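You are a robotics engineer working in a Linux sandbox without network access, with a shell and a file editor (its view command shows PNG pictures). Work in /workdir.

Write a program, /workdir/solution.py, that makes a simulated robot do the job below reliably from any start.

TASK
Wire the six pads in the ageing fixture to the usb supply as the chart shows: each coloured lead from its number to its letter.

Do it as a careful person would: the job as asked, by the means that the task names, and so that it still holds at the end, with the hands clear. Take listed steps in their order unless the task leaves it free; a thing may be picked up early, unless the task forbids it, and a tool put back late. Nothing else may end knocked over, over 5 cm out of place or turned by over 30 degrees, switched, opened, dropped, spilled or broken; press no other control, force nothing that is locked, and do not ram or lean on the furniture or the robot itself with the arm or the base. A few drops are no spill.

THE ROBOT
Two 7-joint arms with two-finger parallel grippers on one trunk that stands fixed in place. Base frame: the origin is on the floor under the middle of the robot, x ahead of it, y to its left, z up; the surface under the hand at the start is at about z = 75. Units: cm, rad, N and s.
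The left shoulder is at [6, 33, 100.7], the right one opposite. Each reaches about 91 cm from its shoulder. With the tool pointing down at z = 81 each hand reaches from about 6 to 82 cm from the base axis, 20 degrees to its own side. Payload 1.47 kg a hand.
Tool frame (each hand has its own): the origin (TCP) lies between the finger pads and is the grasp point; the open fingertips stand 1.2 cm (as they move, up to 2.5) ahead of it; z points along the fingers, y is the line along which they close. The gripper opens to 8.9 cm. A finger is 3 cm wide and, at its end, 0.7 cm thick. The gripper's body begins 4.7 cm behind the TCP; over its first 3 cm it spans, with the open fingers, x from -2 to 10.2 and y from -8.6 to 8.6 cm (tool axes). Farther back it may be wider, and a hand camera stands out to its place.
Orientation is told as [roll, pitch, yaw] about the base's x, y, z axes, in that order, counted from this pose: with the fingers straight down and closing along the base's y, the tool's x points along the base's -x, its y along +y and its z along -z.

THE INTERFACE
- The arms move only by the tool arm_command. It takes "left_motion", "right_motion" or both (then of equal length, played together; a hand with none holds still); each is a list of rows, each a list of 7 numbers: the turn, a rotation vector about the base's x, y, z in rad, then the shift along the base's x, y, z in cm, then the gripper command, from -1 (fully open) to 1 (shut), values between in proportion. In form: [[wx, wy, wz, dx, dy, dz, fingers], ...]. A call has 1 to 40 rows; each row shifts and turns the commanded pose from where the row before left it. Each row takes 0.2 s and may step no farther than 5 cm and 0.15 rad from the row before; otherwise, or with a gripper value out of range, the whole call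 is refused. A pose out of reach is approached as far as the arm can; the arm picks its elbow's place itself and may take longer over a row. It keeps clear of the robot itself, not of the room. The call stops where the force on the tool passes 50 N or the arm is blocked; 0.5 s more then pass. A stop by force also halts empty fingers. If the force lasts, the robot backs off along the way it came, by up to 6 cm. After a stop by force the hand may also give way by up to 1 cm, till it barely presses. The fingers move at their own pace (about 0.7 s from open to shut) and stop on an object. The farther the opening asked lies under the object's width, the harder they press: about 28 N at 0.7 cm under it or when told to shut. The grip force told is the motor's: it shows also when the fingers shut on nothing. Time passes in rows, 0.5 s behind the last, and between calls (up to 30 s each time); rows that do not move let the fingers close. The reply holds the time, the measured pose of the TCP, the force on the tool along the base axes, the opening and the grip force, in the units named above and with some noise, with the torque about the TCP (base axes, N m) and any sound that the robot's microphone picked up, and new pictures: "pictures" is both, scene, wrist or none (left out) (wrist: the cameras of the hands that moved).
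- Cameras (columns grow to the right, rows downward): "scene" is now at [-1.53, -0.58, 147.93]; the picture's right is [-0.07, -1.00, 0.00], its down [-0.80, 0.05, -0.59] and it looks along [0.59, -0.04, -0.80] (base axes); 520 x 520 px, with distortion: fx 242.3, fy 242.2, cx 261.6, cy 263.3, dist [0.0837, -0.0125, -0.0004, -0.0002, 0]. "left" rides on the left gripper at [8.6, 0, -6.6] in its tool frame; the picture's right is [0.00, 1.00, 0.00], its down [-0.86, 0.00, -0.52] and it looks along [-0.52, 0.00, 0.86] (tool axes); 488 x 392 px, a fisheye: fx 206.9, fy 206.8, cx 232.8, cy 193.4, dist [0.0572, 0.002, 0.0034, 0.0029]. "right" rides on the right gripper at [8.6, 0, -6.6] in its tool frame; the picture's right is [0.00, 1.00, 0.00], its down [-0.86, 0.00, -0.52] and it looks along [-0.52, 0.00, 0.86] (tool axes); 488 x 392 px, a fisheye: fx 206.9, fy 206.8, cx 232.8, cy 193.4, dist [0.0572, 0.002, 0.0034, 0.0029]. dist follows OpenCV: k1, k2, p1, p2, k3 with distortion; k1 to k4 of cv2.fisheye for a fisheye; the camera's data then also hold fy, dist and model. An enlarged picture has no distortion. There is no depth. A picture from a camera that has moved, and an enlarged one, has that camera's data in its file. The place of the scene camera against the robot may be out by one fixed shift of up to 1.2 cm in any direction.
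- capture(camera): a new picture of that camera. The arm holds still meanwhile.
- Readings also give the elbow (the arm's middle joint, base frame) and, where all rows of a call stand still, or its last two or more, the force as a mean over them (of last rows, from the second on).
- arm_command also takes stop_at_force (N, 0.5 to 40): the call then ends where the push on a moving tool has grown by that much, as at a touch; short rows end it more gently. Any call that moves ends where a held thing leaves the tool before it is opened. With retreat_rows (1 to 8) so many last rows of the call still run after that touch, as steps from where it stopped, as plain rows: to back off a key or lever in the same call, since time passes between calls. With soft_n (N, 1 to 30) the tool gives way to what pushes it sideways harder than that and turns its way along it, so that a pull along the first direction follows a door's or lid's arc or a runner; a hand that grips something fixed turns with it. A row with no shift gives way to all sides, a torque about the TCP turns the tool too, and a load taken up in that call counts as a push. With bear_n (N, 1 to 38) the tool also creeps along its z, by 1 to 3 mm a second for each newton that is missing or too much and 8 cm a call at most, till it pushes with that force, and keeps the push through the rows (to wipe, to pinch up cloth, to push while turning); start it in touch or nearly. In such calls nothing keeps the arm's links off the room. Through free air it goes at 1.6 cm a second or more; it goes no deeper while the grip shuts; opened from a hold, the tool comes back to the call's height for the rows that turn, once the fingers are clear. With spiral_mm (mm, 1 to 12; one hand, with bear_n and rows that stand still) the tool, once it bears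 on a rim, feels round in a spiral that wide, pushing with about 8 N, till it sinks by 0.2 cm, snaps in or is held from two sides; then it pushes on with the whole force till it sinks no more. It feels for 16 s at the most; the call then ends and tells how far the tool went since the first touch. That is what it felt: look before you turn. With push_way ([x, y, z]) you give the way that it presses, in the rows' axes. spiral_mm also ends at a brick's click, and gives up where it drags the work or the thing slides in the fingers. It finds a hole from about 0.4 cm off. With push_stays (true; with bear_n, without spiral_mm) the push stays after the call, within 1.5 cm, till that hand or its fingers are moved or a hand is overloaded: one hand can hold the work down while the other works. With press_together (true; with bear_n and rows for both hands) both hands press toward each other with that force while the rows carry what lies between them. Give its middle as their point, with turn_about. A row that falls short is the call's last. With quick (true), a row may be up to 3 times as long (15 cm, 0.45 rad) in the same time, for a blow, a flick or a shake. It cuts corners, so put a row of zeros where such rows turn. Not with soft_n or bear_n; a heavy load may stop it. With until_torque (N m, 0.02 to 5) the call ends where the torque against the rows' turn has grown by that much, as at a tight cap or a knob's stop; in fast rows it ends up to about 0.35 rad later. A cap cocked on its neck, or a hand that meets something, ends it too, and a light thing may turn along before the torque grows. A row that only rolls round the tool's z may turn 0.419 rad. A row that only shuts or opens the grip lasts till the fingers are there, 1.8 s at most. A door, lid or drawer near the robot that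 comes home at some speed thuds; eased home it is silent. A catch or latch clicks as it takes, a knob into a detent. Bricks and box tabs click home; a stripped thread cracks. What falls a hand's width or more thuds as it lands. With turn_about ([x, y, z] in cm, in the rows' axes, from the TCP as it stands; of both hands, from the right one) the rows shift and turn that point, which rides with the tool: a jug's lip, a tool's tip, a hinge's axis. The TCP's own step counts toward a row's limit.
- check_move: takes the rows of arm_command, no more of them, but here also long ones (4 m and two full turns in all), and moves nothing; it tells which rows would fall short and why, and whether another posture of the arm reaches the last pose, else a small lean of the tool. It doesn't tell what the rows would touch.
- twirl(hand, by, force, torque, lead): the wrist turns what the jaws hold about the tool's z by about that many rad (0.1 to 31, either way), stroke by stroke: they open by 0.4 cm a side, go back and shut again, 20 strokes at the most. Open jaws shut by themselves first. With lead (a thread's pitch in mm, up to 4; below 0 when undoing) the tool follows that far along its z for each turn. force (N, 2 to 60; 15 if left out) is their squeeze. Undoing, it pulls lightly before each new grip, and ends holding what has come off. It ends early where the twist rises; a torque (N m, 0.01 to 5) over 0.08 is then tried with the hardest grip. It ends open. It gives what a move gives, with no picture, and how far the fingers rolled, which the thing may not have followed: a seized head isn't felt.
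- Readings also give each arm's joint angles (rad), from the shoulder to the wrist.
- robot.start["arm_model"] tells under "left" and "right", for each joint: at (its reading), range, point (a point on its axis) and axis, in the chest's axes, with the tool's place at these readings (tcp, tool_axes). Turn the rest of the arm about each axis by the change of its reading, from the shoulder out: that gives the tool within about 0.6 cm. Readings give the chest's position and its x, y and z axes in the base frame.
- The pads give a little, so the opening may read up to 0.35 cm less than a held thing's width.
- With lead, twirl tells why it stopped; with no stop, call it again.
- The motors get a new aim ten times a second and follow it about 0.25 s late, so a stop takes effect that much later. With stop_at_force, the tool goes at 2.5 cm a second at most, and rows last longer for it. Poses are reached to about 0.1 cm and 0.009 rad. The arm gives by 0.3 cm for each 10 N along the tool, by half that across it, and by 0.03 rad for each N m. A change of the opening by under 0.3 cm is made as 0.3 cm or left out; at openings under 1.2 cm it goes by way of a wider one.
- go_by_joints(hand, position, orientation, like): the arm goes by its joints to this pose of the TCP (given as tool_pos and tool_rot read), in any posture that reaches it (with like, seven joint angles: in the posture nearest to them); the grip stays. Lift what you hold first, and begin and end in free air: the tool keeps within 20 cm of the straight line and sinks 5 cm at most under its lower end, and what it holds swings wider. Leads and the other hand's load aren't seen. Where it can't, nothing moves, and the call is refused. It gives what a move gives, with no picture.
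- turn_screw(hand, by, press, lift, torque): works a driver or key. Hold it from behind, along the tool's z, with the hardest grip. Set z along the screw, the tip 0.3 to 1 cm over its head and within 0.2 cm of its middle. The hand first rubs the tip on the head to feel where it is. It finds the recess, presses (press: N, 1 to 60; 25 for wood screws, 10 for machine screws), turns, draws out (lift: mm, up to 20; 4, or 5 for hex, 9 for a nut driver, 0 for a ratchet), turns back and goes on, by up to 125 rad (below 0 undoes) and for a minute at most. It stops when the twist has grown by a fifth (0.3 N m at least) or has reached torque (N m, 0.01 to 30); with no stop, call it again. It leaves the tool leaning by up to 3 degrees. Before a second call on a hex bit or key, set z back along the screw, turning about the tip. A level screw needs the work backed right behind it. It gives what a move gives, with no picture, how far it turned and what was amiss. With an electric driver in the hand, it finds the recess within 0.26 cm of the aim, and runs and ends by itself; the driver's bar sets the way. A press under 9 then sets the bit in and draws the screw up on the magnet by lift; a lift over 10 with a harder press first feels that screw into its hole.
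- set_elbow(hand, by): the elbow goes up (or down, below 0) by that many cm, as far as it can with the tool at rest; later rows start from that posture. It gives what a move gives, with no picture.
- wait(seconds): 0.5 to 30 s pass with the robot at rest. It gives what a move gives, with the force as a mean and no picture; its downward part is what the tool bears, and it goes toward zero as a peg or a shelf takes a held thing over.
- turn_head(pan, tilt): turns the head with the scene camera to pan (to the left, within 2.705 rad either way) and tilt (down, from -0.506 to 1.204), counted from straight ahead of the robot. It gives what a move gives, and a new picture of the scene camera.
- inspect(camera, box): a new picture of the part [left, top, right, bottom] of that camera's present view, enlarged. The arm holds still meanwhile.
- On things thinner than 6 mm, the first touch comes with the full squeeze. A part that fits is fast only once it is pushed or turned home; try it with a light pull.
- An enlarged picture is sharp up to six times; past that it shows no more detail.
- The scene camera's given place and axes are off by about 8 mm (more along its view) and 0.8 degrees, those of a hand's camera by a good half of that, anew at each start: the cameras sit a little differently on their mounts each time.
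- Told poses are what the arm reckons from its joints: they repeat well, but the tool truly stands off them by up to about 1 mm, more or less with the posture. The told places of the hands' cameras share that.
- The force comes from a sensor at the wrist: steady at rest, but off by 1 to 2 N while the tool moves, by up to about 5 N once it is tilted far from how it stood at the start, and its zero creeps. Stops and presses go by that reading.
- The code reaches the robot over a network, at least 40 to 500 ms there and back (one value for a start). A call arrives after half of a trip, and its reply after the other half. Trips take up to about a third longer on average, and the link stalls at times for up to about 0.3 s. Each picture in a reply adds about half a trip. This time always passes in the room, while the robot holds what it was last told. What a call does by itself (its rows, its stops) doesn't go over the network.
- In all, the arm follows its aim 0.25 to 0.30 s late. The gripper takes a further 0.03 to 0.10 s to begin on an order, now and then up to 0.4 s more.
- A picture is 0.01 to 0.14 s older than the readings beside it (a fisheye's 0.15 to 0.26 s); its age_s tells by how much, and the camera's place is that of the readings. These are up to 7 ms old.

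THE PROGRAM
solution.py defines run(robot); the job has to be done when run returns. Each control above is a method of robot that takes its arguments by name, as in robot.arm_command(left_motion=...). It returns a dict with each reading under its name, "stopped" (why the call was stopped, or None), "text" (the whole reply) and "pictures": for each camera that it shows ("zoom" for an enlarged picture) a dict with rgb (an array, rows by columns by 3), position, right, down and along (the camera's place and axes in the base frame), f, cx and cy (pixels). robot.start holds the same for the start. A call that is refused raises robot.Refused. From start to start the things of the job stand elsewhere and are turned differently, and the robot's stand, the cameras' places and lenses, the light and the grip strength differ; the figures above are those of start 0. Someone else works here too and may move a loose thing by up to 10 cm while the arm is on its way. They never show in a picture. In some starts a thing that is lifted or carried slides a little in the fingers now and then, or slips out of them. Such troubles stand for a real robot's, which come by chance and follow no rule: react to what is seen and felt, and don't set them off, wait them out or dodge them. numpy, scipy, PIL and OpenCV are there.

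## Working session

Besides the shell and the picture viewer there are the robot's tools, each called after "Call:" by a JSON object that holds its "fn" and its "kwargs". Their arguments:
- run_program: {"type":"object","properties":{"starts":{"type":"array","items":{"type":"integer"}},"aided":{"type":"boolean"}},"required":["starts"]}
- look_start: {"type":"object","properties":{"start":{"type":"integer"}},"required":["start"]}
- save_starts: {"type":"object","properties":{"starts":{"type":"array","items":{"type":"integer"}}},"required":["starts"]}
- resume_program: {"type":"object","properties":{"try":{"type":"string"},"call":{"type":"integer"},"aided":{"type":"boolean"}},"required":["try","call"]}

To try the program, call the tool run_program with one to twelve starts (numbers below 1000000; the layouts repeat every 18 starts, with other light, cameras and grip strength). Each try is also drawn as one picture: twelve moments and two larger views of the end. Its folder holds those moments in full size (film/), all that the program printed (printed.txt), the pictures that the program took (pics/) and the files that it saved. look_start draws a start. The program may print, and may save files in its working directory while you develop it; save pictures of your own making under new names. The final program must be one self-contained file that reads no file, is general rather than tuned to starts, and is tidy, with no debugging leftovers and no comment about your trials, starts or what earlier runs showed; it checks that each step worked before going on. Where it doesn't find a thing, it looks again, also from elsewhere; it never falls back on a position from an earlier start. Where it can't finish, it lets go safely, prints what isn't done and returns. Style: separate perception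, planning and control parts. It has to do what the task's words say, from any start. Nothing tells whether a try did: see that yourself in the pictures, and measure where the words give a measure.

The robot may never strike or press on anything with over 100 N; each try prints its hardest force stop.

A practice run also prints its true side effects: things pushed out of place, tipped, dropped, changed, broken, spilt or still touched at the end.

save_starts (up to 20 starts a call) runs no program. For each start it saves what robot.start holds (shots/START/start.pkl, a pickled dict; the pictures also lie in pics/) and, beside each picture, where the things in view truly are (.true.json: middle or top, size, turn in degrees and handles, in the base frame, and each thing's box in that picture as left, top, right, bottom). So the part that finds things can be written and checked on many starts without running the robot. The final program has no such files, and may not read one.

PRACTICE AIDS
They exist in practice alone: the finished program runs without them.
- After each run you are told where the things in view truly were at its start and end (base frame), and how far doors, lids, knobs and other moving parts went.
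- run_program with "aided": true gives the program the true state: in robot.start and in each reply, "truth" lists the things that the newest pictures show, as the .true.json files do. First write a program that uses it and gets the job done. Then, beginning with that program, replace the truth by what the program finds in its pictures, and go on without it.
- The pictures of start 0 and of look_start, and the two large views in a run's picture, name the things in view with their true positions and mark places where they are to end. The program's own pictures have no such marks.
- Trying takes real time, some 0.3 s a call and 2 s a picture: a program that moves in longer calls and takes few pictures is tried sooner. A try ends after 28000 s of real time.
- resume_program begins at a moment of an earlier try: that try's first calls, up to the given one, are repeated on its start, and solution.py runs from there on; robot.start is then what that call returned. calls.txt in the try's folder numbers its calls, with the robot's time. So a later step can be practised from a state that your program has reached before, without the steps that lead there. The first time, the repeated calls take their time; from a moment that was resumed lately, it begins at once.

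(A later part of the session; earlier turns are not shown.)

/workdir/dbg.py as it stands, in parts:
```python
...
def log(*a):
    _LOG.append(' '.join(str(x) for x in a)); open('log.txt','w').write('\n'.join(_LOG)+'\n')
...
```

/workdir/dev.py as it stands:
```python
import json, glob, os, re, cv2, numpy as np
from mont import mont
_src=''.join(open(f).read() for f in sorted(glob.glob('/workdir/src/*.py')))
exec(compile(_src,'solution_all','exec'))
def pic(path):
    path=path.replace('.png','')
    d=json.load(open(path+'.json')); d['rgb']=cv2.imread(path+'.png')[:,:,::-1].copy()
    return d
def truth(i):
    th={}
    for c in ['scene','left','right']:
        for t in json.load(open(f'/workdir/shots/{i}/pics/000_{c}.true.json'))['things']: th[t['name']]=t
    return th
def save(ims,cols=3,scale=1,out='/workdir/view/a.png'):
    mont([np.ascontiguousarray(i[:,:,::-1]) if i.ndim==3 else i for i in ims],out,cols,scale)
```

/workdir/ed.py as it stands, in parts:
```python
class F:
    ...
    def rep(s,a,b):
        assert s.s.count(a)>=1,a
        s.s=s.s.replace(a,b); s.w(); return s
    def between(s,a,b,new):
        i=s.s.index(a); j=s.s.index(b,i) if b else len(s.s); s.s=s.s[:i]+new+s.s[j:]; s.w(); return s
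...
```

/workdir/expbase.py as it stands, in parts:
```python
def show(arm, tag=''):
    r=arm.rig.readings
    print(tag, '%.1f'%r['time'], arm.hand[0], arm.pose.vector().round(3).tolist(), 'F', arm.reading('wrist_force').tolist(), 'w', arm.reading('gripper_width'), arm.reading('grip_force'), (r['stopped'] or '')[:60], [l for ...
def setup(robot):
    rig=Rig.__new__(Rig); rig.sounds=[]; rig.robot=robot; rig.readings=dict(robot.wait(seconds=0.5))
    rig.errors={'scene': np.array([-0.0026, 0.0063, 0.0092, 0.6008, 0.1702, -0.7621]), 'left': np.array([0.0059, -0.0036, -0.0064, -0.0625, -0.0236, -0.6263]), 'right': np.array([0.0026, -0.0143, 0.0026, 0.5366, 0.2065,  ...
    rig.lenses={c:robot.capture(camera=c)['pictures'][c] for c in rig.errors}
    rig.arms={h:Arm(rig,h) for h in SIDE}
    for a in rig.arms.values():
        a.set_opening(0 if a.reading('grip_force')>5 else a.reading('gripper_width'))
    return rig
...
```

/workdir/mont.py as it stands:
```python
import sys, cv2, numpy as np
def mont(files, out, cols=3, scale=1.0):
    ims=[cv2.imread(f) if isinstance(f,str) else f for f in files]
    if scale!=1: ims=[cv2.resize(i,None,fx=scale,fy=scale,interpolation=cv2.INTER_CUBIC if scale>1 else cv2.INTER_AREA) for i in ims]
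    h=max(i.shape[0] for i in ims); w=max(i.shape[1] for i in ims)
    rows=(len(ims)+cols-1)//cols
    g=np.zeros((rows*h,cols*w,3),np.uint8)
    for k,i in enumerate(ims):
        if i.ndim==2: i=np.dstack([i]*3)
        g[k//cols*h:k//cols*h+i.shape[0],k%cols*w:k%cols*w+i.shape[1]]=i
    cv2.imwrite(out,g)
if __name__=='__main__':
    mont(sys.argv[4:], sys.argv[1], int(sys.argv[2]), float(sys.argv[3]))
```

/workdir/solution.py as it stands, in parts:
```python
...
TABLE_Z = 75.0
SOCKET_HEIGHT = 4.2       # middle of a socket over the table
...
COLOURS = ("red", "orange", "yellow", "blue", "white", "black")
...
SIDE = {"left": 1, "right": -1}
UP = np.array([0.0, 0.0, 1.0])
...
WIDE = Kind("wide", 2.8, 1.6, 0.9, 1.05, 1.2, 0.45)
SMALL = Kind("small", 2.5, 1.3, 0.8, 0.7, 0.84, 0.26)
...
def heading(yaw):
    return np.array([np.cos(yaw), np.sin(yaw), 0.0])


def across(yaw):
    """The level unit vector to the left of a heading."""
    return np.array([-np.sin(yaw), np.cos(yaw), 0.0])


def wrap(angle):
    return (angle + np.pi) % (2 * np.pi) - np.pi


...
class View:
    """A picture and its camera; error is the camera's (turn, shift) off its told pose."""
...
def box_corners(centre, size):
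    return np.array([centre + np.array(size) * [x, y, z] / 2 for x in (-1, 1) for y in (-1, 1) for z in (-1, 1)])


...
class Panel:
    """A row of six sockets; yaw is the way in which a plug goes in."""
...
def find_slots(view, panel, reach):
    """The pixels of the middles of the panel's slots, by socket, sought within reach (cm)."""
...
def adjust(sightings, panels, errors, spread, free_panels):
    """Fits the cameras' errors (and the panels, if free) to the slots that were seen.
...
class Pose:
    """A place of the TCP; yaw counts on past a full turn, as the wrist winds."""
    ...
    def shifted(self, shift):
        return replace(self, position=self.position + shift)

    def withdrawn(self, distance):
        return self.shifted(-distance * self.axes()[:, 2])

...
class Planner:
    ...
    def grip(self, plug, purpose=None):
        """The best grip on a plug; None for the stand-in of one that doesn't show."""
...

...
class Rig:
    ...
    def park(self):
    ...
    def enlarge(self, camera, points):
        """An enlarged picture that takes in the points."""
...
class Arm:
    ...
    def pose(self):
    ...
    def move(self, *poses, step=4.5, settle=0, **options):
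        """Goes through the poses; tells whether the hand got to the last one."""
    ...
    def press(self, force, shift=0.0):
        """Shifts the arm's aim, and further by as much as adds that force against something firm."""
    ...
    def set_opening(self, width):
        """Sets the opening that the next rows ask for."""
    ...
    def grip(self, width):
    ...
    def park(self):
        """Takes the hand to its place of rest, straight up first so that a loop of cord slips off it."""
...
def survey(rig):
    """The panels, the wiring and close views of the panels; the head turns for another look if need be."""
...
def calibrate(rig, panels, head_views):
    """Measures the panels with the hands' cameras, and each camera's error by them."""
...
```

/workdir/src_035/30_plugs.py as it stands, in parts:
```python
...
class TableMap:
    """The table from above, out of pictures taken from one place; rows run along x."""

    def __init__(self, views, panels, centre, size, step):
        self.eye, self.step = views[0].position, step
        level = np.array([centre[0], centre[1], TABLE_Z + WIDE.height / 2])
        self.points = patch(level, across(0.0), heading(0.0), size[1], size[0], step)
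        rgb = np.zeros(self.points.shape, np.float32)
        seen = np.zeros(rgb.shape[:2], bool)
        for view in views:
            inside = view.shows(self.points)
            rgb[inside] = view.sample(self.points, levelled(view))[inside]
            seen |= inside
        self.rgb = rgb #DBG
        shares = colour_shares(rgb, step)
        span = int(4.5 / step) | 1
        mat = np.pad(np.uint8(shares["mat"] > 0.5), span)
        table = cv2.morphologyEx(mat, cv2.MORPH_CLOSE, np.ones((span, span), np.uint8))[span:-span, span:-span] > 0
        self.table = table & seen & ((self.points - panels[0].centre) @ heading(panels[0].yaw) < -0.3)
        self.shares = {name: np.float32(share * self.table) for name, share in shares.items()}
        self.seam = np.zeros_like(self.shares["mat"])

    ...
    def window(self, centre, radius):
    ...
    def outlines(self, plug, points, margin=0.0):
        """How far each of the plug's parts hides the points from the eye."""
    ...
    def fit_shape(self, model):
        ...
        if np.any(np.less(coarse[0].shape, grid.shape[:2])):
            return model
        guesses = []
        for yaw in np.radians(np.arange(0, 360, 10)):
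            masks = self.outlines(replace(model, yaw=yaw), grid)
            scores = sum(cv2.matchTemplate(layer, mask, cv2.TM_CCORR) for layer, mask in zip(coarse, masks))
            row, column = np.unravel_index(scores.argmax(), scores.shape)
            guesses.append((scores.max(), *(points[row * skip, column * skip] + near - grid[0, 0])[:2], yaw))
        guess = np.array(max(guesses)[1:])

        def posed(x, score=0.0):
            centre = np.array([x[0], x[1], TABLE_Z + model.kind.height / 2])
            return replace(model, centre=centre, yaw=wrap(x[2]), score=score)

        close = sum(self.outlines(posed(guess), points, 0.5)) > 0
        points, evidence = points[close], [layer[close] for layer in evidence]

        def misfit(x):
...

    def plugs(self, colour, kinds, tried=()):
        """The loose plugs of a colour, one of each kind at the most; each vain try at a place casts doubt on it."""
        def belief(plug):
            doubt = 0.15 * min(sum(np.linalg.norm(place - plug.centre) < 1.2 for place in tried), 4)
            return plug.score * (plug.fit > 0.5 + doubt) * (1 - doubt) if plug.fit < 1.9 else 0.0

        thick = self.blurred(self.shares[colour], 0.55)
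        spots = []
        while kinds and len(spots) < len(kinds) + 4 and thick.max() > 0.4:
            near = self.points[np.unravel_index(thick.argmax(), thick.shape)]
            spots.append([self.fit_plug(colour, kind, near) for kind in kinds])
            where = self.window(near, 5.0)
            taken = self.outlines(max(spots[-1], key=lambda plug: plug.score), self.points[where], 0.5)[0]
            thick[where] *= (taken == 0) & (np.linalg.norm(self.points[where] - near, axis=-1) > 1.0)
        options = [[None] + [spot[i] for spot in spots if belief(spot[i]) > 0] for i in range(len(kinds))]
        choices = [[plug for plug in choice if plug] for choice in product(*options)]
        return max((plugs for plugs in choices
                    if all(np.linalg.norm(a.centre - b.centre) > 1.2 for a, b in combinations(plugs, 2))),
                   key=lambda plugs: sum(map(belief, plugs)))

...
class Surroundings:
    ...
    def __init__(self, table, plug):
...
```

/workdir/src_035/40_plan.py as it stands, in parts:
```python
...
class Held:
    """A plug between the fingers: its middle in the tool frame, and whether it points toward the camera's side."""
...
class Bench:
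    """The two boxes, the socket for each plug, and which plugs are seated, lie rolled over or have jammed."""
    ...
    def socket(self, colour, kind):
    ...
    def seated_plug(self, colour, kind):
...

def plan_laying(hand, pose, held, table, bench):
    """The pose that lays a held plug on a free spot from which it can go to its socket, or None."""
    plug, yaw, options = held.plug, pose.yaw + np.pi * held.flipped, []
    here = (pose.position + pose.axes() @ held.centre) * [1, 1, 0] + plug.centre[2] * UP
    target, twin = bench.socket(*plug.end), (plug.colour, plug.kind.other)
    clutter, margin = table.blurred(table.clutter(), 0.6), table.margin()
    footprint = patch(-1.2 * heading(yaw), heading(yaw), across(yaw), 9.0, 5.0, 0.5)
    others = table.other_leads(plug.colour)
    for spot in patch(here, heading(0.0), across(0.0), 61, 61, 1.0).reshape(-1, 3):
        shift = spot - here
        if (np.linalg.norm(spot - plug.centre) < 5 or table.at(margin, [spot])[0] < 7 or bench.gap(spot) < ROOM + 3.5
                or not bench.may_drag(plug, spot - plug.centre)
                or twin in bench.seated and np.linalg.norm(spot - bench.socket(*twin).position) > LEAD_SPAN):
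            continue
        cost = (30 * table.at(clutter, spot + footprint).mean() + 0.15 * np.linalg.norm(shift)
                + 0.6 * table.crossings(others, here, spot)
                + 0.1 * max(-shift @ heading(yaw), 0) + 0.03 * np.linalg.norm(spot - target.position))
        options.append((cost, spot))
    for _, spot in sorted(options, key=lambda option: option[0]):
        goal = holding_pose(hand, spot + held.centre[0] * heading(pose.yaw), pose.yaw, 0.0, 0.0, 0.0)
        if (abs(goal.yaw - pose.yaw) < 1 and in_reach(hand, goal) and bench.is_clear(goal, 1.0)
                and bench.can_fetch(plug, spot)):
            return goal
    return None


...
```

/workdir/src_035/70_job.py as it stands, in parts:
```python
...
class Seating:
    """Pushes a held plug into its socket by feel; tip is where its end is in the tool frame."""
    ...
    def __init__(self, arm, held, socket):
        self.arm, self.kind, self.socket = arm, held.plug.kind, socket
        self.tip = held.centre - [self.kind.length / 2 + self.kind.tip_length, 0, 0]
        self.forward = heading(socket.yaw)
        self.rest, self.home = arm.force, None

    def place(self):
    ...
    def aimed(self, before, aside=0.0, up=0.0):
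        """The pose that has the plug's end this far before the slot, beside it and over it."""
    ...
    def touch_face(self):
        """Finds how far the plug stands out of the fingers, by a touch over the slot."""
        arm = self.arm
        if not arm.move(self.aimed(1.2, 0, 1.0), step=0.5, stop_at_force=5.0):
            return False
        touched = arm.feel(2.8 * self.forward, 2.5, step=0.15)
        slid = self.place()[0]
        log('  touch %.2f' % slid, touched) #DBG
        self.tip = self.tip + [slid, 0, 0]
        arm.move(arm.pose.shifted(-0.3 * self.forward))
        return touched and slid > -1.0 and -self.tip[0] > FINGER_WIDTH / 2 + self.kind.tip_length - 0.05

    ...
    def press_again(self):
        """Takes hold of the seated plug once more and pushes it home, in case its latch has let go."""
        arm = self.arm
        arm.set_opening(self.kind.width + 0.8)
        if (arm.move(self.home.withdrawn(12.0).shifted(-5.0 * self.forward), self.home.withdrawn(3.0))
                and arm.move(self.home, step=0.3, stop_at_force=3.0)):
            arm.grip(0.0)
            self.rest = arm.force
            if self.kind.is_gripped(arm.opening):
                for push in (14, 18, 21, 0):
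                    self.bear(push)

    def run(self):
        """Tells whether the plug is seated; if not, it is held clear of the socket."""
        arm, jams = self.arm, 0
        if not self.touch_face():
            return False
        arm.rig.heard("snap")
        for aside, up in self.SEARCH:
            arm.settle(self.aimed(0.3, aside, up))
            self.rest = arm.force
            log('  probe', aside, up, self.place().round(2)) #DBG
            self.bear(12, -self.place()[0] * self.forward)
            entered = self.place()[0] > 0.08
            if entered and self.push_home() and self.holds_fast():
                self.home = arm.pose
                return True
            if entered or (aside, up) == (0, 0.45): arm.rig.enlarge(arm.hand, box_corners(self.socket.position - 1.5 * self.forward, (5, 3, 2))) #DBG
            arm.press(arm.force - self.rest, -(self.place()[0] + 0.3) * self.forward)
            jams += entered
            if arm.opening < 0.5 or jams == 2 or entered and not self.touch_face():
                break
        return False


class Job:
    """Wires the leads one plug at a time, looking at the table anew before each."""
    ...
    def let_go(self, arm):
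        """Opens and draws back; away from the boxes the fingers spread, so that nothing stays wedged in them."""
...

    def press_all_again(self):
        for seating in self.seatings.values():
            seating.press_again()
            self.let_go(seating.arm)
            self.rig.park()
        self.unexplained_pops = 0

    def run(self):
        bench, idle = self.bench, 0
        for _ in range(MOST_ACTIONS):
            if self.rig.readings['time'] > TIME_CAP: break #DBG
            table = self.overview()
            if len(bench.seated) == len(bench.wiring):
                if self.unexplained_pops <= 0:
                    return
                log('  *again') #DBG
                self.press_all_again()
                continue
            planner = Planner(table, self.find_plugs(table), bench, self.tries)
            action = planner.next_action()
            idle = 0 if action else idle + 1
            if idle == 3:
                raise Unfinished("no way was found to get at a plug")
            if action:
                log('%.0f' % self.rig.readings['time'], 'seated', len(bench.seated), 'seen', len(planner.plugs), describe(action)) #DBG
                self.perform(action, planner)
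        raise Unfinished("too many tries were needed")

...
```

View /workdir/view/a.png

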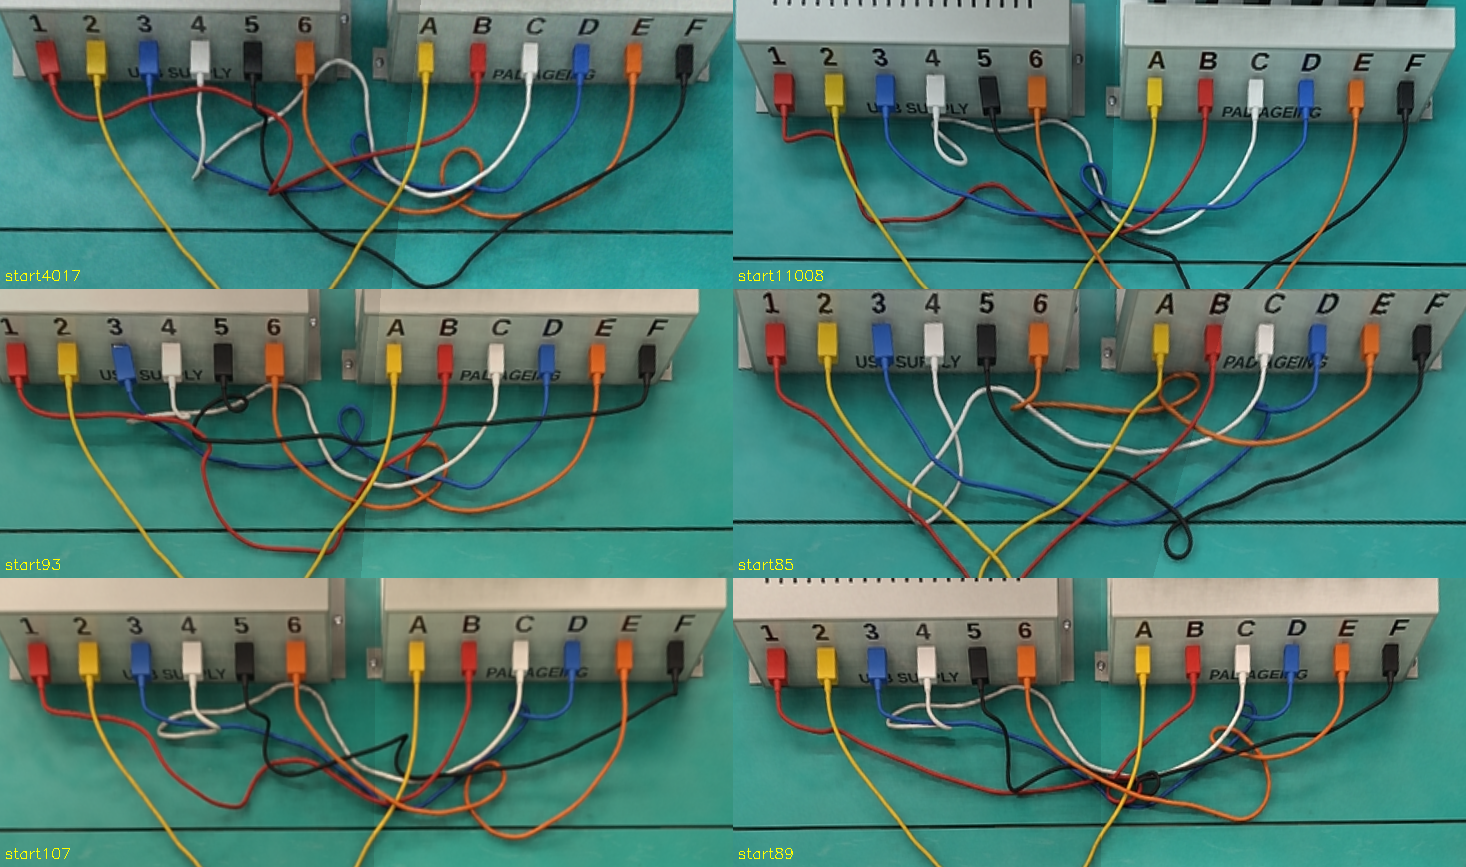

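```bash
cd /workdir; cat expbase.py; echo ------; cat exp34.py | head -50; python3 t17.py 035_start4017 57 19 18
```

```text
def show(arm, tag=''):
    r=arm.rig.readings
    print(tag, '%.1f'%r['time'], arm.hand[0], arm.pose.vector().round(3).tolist(), 'F', arm.reading('wrist_force').tolist(), 'w', arm.reading('gripper_width'), arm.reading('grip_force'), (r['stopped'] or '')[:60], [l for l in r['text'].split('\n') if l.startswith(('heard','felt','spiral'))])
def setup(robot):
    rig=Rig.__new__(Rig); rig.sounds=[]; rig.robot=robot; rig.readings=dict(robot.wait(seconds=0.5))
    rig.errors={'scene': np.array([-0.0026, 0.0063, 0.0092, 0.6008, 0.1702, -0.7621]), 'left': np.array([0.0059, -0.0036, -0.0064, -0.0625, -0.0236, -0.6263]), 'right': np.array([0.0026, -0.0143, 0.0026, 0.5366, 0.2065, 1.2833])}
    rig.lenses={c:robot.capture(camera=c)['pictures'][c] for c in rig.errors}
    rig.arms={h:Arm(rig,h) for h in SIDE}
    for a in rig.arms.values():
        a.set_opening(0 if a.reading('grip_force')>5 else a.reading('gripper_width'))
    return rig
def pick(arm, x, y, yaw, width, back=0.65, clear=0.2):
    p=np.array([x,y,75+FINGERTIP+clear])-back*heading(yaw)
    arm.set_opening(width+0.7)
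    arm.move(Pose(p+8*UP,yaw)); arm.move(Pose(p+2*UP,yaw))
    arm.move(Pose(p,yaw),step=0.5,stop_at_force=4); show(arm,'down')
    arm.grip(0); show(arm,'grip')
    return p
def overview(rig):
    rig.enlarge('scene', box_corners(np.array([50,-5,76.]),(36,84,2)))
------
def run(robot):
    rig=setup(robot); arm=rig.arms['left']; eye=rig.arms['right']
    for hand in SIDE:
      for x in (56,):
        for y in (-8,8):
          out=[]
          for flipped in (0,1):
            for V in (2,4):
              side=SIDE[hand if flipped else OTHER[hand]]
              P=Pose(np.array([x,y,90.]),side*np.pi*flipped,0,side*np.pi/V); P=P.shifted(-P.axes()@np.array([-1.5,0,2.0]))
              a=rig.arms[hand]; rows=a.rows([replace(P,roll=0.).shifted(5*UP),P],10.0)
              if len(rows)>40: out.append('long'); continue
              r=robot.check_move(**{hand+'_motion':rows}); out.append('ok' if 'every row is in reach' in r['text'] else r['text'][:90])
          print(hand,x,y,out)
    eye.set_opening(8); eye.move(Pose(np.array([42.,-10,100]),-4.9),Pose(np.array([44.,-7,85]),-4.9,-0.7))
    def snap(tag):
        show(arm,tag)
        rig.enlarge('right', box_corners(arm.pose.position*[1,1,0]+[2,0,83],(18,6,16)))
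    snap('held'); arm.grip(1.3); arm.move(arm.pose.withdrawn(0.9)); arm.grip(4.6); snap('open')
    for k in range(4):
        arm.move(arm.pose.withdrawn(3),step=0.5,stop_at_force=2.5); snap('up')
```

View /workdir/view/a.png

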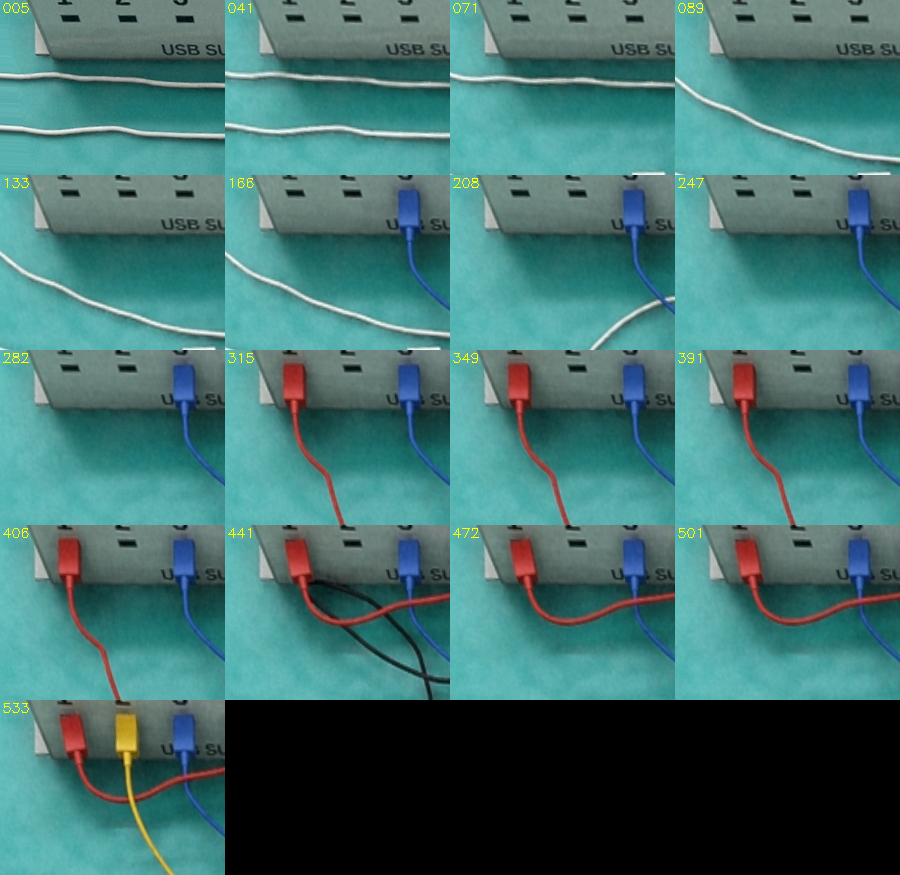

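```bash
cd /workdir && cat > exp41.py <<'E'
def heard(rig):
    s=list(rig.sounds); rig.sounds.clear(); return s
def go(arm,c,yaw):
    home=Pose(np.array(c)-0.9*heading(yaw)+2.25*UP,yaw)
    arm.set_opening(2.5)
    arm.move(home.withdrawn(12).shifted([-5,0,0]),home.withdrawn(5).shifted([1,0,0]),settle=1)
    arm.rig.enlarge(arm.hand,box_corners(np.array(c),(7,7,1)))
    arm.move(home.withdrawn(3)); arm.move(home,step=0.3,stop_at_force=3); show(arm,'down'); 
    return home
def run(robot):
    rig=setup(robot); arm=rig.arms['left']
    for name,c,yaw in (('red',[57.0,21.45,79.2],0.19),('blue',[57.1,12.8,79.2],0.02)):
        go(arm,c,yaw); rest=arm.force; arm.grip(0); p0=arm.pose.position
        print(name,'grip',arm.opening,(arm.force-rest).round(1),heard(rig))
        for f in (0,-2,-4,-6,-8,-10,-12,-15,-18):
            arm.press(f*heading(0.)+arm.force-rest); s=heard(rig)
            print(' ',f,(arm.pose.position-p0).round(2),(arm.force-rest).round(1),s)
            if s or arm.pose.position[0]<p0[0]-0.8: break
        arm.grip(2.4); arm.move(arm.pose.withdrawn(6)); arm.park()
E
cat src/*.py | grep -v '#DBG' > solution.py; cat expbase.py exp41.py >> solution.py; python3 -m py_compile solution.py
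```

```text
(no output)
```

Call:
{"fn": "resume_program", "kwargs": {"try": "runs/035_start4017", "call": 481}}

```text
start 4017: the program ran to its end; ended at 996 s after 36 calls; force stops 0; side effects: none; picture: runs/036_start4017/film.png
truly, at the start (base frame, cm): red test lead middle [34.7, 18.9, 75.3]; wide red plug middle [41.4, 5.4, 75.4], turned -146.0 degrees; small red plug middle [44.9, 7.7, 75.4], turned -146.0 degrees; yellow test lead middle [39.3, -29.7, 75.2]; wide yellow plug middle [32.1, -16.0, 75.4], turned 20.0 degrees; small yellow plug middle [36.1, -14.6, 75.4], turned 20.0 degrees; blue test lead middle [52.7, -21.6, 75.2]; wide blue plug middle [50.8, -6.9, 75.4], turned 13.0 degrees; small blue plug middle [54.9, -5.9, 75.4], turned 13.0 degrees; white test lead middle [54.7, 22.5, 75.2]; wide white plug middle [51.9, 7.3, 75.4], turned 177.0 degrees; small white plug middle [56.1, 7.1, 75.4], turned 177.0 degrees; black test lead middle [43.9, 28.2, 75.2]; wide black plug middle [33.9, 16.4, 75.4], turned 147.0 degrees; small black plug middle [37.4, 14.1, 75.4], turned 147.0 degrees; orange test lead middle [38.2, -22.5, 75.3]
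truly, at the end (base frame, cm): red test lead middle [51.5, 1.4, 78.0]; wide red plug middle [55.4, 21.6, 75.8], turned -41.0 degrees; small red plug middle [57.1, -15.7, 79.2], turned -90.0 degrees; yellow test lead middle [43.8, 2.6, 76.6]; wide yellow plug middle [57.1, 17.3, 79.1], turned -90.0 degrees; small yellow plug middle [57.1, -11.2, 79.2], turned -90.0 degrees; blue test lead middle [50.3, -6.4, 76.0]; wide blue plug middle [55.7, 15.8, 75.6], turned -53.0 degrees; small blue plug middle [57.1, -24.7, 79.2], turned -91.0 degrees; white test lead middle [52.4, -4.0, 76.9]; wide white plug middle [57.1, 8.3, 79.3], turned -91.0 degrees; small white plug middle [57.1, -20.2, 79.2], turned -90.0 degrees; black test lead middle [46.8, -13.4, 77.0]; wide black plug middle [57.1, 3.8, 79.2], turned -90.0 degrees; small black plug middle [57.1, -33.7, 79.2], turned -90.0 degrees; orange test lead middle [48.9, -15.2, 76.8]
down 952.4 l [56.1, 21.32, 81.45, -0.003, 0.0, 0.194] F [-0.2, 0.9, -0.2] w 2.32 0.0  []
red grip 1.64 [ 0.2 -1.6  1. ] []
  0 [ 0.01 -0.01  0.01] [ 1.5  1.2 -0.3] []
  -2 [ 0.01 -0.01  0.01] [ 0.   0.7 -0.4] []
  -4 [-0.01  0.   -0.01] [3.8 0.  0. ] []
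  -6 [-0.01  0.   -0.01] [ 6.1 -0.3 -0.5] []
  -8 [-0.03  0.   -0.02] [ 7.3 -0.3  0. ] []
  -10 [-0.05 -0.01 -0.03] [8.  0.3 0.5] []
  -12 [-0.25 -0.02 -0.04] [8.4 0.3 0.6] []
  -15 [-1.11 -0.06 -0.58] [ 0.5 -0.4 -0.2] ['pop']
down 977.4 l [56.14, 12.83, 81.34, -0.002, 0.002, 0.019] F [0.3, 0.5, -0.4] w 2.45 0.0  []
blue grip 1.64 [-0.3 -1.8  0. ] []
  0 [ 0.   -0.02  0.  ] [-0.4  1.9  0.2] []
  -2 [-0.01 -0.01 -0.02] [ 2.2 -0.9  0.7] []
  -4 [-0.01 -0.01 -0.02] [ 5.8 -0.7  0. ] []
  -6 [-0.01 -0.02 -0.02] [ 5.3  0.3 -0.2] []
  -8 [-0.02 -0.02 -0.03] [6.9 0.2 0.1] []
  -10 [-0.14 -0.01 -0.06] [ 8.1 -0.1  0.3] []
  -12 [-0.3  -0.04 -0.06] [7.9 1.1 1.3] []
  -15 [-1.06 -0.16 -0.43] [ 0.1  0.  -0.1] ['pop']
```

```bash
cd /workdir; grep -c again runs/0[23]*/log.txt | grep -v ':0'; python3 - <<'E'
from ed import F
f=F('src/30_plugs.py')
f.rep('''    def __init__(self, views, panels, centre, size, step):
        self.eye, self.step = views[0].position, step
        level = np.array([centre[0], centre[1], TABLE_Z + WIDE.height / 2])
''','''    def __init__(self, views, panels, centre, size, step, height=WIDE.height / 2):
        self.eye, self.step = views[0].position, step
        level = np.array([centre[0], centre[1], TABLE_Z + height])
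''')
f.between('''        guess = np.array(max(guesses)[1:])
''','''    def plugs(self, colour''','''        _, x, y, yaw = max(guesses)
        guess = replace(model, centre=np.array([x, y, TABLE_Z + model.kind.height / 2]), yaw=yaw)
        return self.refined(guess, points, evidence, 0.5)

    def refined(self, plug, points, evidence, reach):
        """The plug, moved by up to about reach to where it fits the evidence at the points best."""
        def posed(x, score=0.0):
            return replace(plug, centre=plug.centre + [x[0], x[1], 0.0], yaw=wrap(plug.yaw + x[2]), score=score)

        close = sum(self.outlines(plug, points, reach)) > 0
        points, evidence = points[close], [layer[close] for layer in evidence]

        def misfit(x):
            return -sum(mask @ layer for mask, layer in zip(self.outlines(posed(x), points), evidence)) * self.step ** 2

        result = minimize(misfit, np.zeros(3), method="Nelder-Mead",
                          options={"initial_simplex": 0.08 * np.eye(4, 3, -1), "xatol": 0.005, "fatol": 0.01})
        return posed(result.x, -result.fun)

    def is_askew(self, plug):
        """Whether a seated plug, given as it should stand, has been turned or drawn out by a tug on its cord."""
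        where = self.window(plug.centre, 3.5)
        seen = self.refined(plug, self.points[where], [self.evidence(plug.colour, where)[0] * self.table[where]], 1.0)
        log('  *stand', plug.kind.name, plug.colour, '%.1fdeg' % np.degrees(wrap(seen.yaw - plug.yaw)), (seen.centre - plug.centre)[:2].round(2), '%.2f' % seen.fit) #DBG
        return abs(wrap(seen.yaw - plug.yaw)) > 0.07 or (plug.centre - seen.centre) @ heading(plug.yaw) > 0.25

''')
f=F('src/40_plan.py')
f.rep('''def plan_laying(''','''def checking_pose(hand, plugs, bench):
    """A pose from which the hand's camera looks straight down on a few seated plugs."""
    middle, yaw = np.mean([plug.centre for plug in plugs], axis=0), bench.panels[0].yaw
    return Pose(middle - 2.0 * bench.forward + 6.0 * SIDE[hand] * across(yaw) + 9.5 * UP, yaw + SIDE[hand] * np.pi / 2)


def plan_laying(''')
f=F('src/70_job.py')
f.rep('''        """Takes hold of the seated plug once more and pushes it home, in case its latch has let go."""
        arm = self.arm
        arm.set_opening(self.kind.width + 0.8)
''','''        """Takes hold of the seated plug once more, which sets it straight, and pushes it home."""
        arm = self.arm
        arm.set_opening(self.kind.width + 1.5)
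''')
f.between('''    def press_all_again(self):''','''    def run(self):
        bench, idle''','''    def askew_plugs(self):
        """Looks down on both rows with the hands' cameras for seated plugs that don't stand straight."""
        bench, askew = self.bench, []
        for hand, kind in (("left", WIDE), ("right", SMALL)):
            arm = self.rig.arms[hand]
            row = sorted((bench.seated_plug(colour, kind) for colour in COLOURS),
                         key=lambda plug: -SIDE[hand] * plug.centre[1])
            arm.set_opening(0.0)
            for plugs in (row[:3], row[3:]):
                pose = checking_pose(hand, plugs, bench)
                arm.move(pose.shifted(-3.0 * bench.forward + 2.0 * UP), pose, settle=2)
                view = self.rig.enlarge(hand, box_corners(plugs[1].centre, (10, 16, 0)))
                table = TableMap([view], bench.panels, plugs[1].centre, (14, 20), 0.04, SOCKET_HEIGHT)
                askew += [plug.end for plug in plugs if table.is_askew(plug)]
            arm.move(pose.shifted(-5.0 * bench.forward + 2.0 * UP))
            arm.park()
        return askew

    def touch_up(self):
        """Presses home again the plugs that stand askew, or all after a stray pop; tells whether there were any."""
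        ends = self.bench.wiring if self.unexplained_pops > 0 else self.askew_plugs()
        seatings = [self.seatings[end] for end in ends if self.seatings[end].presses < 2]
        for seating in seatings:
            log('  *again', [end[0] + end[1].name for end in ends if self.seatings[end] is seating]) #DBG
            seating.press_again()
            self.let_go(seating.arm)
            self.rig.park()
        self.unexplained_pops = 0
        return bool(seatings)

''')
f.rep('''                if self.unexplained_pops <= 0:
                    return
                log('  *again') #DBG
                self.press_all_again()
                continue
''','''                if not self.touch_up():
                    return
                continue
''')
f.rep('''        self.rest, self.home = arm.force, None
''','''        self.rest, self.home, self.presses = arm.force, None, 0
''')
f.rep('''        arm = self.arm
        arm.set_opening(self.kind.width + 1.5)
''','''        arm = self.arm
        self.presses += 1
        arm.set_opening(self.kind.width + 1.5)
''')
E
cat > exp42.py <<'E'
def run(robot):
    rig=setup(robot)
    panels,wiring,views=survey(rig)
    panels=calibrate(rig,panels,views)
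    bench=Bench(panels,wiring); job=Job(rig,bench); bench.seated=set(wiring)
    for end in wiring:
        plug=bench.seated_plug(*end); arm=rig.arms['left' if end[1] is WIDE else 'right']
        s=Seating(arm,Held(plug,np.array([-0.9,0,2.25]),False),bench.socket(*end)); s.home=s.aimed(-plug.kind.tip_length); job.seatings[end]=s
    job.run()
    print('\n'.join(l[:150] for l in _LOG))
E
cat src/*.py dbg.py > solution.py; echo >> solution.py; python3 - <<'E'
import re
s=open('/workdir/expbase.py').read()
s=s[s.index('def setup'):s.index('def pick')]
open('/workdir/expsetup.py','w').write(s)
E
cat expsetup.py exp42.py >> solution.py; python3 -m py_compile solution.py
```

```text
(no output)
```

```bash
cd /workdir && cat > recal.py <<'E'
# recal.py RUN facex supply_y : recomputes the calibration from a run's pictures
from dev import *
import sys
run=sys.argv[1]; x,y=float(sys.argv[2]),float(sys.argv[3])
panels=[Panel(np.array([x,y,79.2]),0.),Panel(np.array([x,y-33,79.2]),0.)]
fs=sorted(glob.glob(f'runs/{run}/pics/*.png'),key=lambda f:int(os.path.basename(f).split('_')[0]))
shots=[(h,pic(f)) for f in fs[:40] for h in SIDE if f.endswith(h+'.png') and not os.path.basename(f).startswith('000')][:12]
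errors={c:np.zeros(6) for c in('scene','left','right')}
for reach in(1.8,0.8,0.5):
    S=[(h,p,i,find_slots(View(p,errors[h]),panels[i],reach)) for h,p in shots for i in(0,1)]; S=[s for s in S if len(s[3])>=2]
    panels,errors,mis=adjust(S,panels,errors,(0.015,0.7),True)
zs=[pic(f) for f in fs if f.endswith('zoom.png')][1:3]
S=[('scene',p,i,find_slots(View(p),panels[i],2.0)) for i,p in enumerate(zs)]
_,errors,m2=adjust(S,panels,errors,(0.015,0.9),False)
print('PANELS=',[[p.centre.round(3).tolist(),round(float(p.yaw),4)] for p in panels]); print('ERRORS=',{k:v.round(4).tolist() for k,v in errors.items()}); print('#',mis,m2,[len(s[3]) for s in S])
E
python3 recal.py 035_start4017 58.5 10.5 | tee cal4017.py
cat > exp42.py <<'E'
def run(robot):
    rig=setup(robot); rig.errors={k:np.array(v) for k,v in ERRORS.items()}
    panels=[Panel(np.array(c),y) for c,y in PANELS]
    wiring={}
    for c,n,l in (('red',0,1),('yellow',1,0),('blue',2,3),('white',3,2),('black',4,5),('orange',5,4)): wiring[c,WIDE]=n; wiring[c,SMALL]=l
    rig.park()
    bench=Bench(panels,wiring); job=Job(rig,bench); bench.seated=set(wiring)
    for end in wiring:
        plug=bench.seated_plug(*end); arm=rig.arms['left' if end[1] is WIDE else 'right']
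        s=Seating(arm,Held(plug,np.array([-0.9,0,2.25]),False),bench.socket(*end)); s.home=s.aimed(-plug.kind.tip_length); job.seatings[end]=s
    job.run()
    print('\n'.join(l[:110] for l in _LOG))
E
(cat src/*.py dbg.py; echo; cat expsetup.py cal4017.py exp42.py) > solution.py; python3 -m py_compile solution.py
```

```text
PANELS= [[[58.43, 10.515, 79.219], 0.0005], [[58.467, -22.518, 79.19], -0.0006]]
ERRORS= {'scene': [-0.005, 0.0054, -0.0044, -0.2052, 0.22, 0.4345], 'left': [-0.0018, -0.0084, 0.0007, -0.3736, 0.0507, -0.2159], 'right': [0.0037, 0.0158, 0.0001, -0.2744, 0.1001, -0.7249]}
# 0.03915880495034669 0.007461378286664182 [6, 6]
```

Call:
{"fn": "resume_program", "kwargs": {"try": "runs/035_start4017", "call": 481}}

```text
start 4017: the program ran to its end; ended at 1010 s after 43 calls; force stops 0; side effects: none; picture: runs/037_start4017/film.png
truly, at the start (base frame, cm): red test lead middle [34.7, 18.9, 75.3]; wide red plug middle [41.4, 5.4, 75.4], turned -146.0 degrees; small red plug middle [44.9, 7.7, 75.4], turned -146.0 degrees; yellow test lead middle [39.3, -29.7, 75.2]; wide yellow plug middle [32.1, -16.0, 75.4], turned 20.0 degrees; small yellow plug middle [36.1, -14.6, 75.4], turned 20.0 degrees; blue test lead middle [52.7, -21.6, 75.2]; wide blue plug middle [50.8, -6.9, 75.4], turned 13.0 degrees; small blue plug middle [54.9, -5.9, 75.4], turned 13.0 degrees; white test lead middle [54.7, 22.5, 75.2]; wide white plug middle [51.9, 7.3, 75.4], turned 177.0 degrees; small white plug middle [56.1, 7.1, 75.4], turned 177.0 degrees; black test lead middle [43.9, 28.2, 75.2]; wide black plug middle [33.9, 16.4, 75.4], turned 147.0 degrees; small black plug middle [37.4, 14.1, 75.4], turned 147.0 degrees; orange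 test lead middle [38.2, -22.5, 75.3]
truly, at the end (base frame, cm): red test lead middle [51.6, 2.2, 78.3]; wide red plug middle [57.1, 21.8, 79.2], turned -90.0 degrees; small red plug middle [57.1, -15.7, 79.2], turned -90.0 degrees; yellow test lead middle [43.8, 2.6, 76.7]; wide yellow plug middle [57.1, 17.3, 79.1], turned -90.0 degrees; small yellow plug middle [57.1, -11.2, 79.2], turned -90.0 degrees; blue test lead middle [50.4, -6.3, 76.4]; wide blue plug middle [57.1, 12.8, 79.2], turned -89.0 degrees; small blue plug middle [57.1, -24.7, 79.2], turned -91.0 degrees; white test lead middle [52.4, -3.9, 76.9]; wide white plug middle [57.1, 8.3, 79.3], turned -91.0 degrees; small white plug middle [57.1, -20.2, 79.2], turned -90.0 degrees; black test lead middle [46.8, -13.4, 77.0]; wide black plug middle [57.1, 3.8, 79.2], turned -90.0 degrees; small black plug middle [57.1, -33.7, 79.2], turned -90.0 degrees; orange test lead middle [48.9, -15.2, 76.8]
  *stand wide red 9.7deg [-0.06 -0.24] 0.96
  *stand wide yellow 0.1deg [0.02 0.11] 0.87
  *stand wide blue 0.0deg [0.02 0.04] 0.90
  *stand wide white -1.5deg [-0.04  0.23] 0.93
  *stand wide black 0.0deg [0.05 0.14] 0.81
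  *stand wide orange 0.9deg [0.01 0.06] 0.87
  *stand small black -2.6deg [ 0.22 -0.11] 0.87
  *stand small orange -0.7deg [ 0.14 -0.11] 0.85
  *stand small blue -1.7deg [ 0.15 -0.03] 0.80
  *stand small white -1.8deg [ 0.11 -0.17] 0.96
  *stand small red -0.1deg [ 0.09 -0.14] 0.81
  *stand small yellow 0.6deg [ 0.04 -0.06] 0.84
  *again ['redwide']
  bear 14 [ 1.21  0.01 -0.06] [-6.2 -0.9 -2.7] [-0.12  0.21 -0.03] 1.64 []
  bear 18 [ 1.22  0.02 -0.08] [-16.8   0.4   0.8] [-0.1   0.41  0.01] 1.64 []
  bear 21 [ 1.21 -0.02 -0.05] [-19.8  -0.3   1.2] [-0.12  0.45  0.  ] 1.64 []
  bear 0 [ 1.21  0.01 -0.03] [-4.2  0.3 -1.1] [-0.15  0.18 -0.01] 1.64 []
  *stand wide red -0.1deg [0.05 0.12] 0.91
  *stand wide yellow 0.2deg [0.02 0.11] 0.89
  *stand wide blue 0.2deg [0.02 0.04] 0.93
  *stand wide white -1.7deg [-0.02  0.24] 0.92
  *stand wide black -0.5deg [0.06 0.17] 0.83
  *stand wide orange 0.7deg [0.01 0.08] 0.86
  *stand small black -1.3deg [ 0.13 -0.13] 0.86
  *stand small orange -0.2deg [ 0.04 -0.14] 0.76
  *stand small blue -0.8deg [ 0.06 -0.04] 0.83
  *stand small white -2.2deg [ 0.1  -0.12] 0.94
  *stand small red -1.5deg [ 0.08 -0.13] 0.75
  *stand small yellow 0.7deg [ 0.08 -0.04] 0.76
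```

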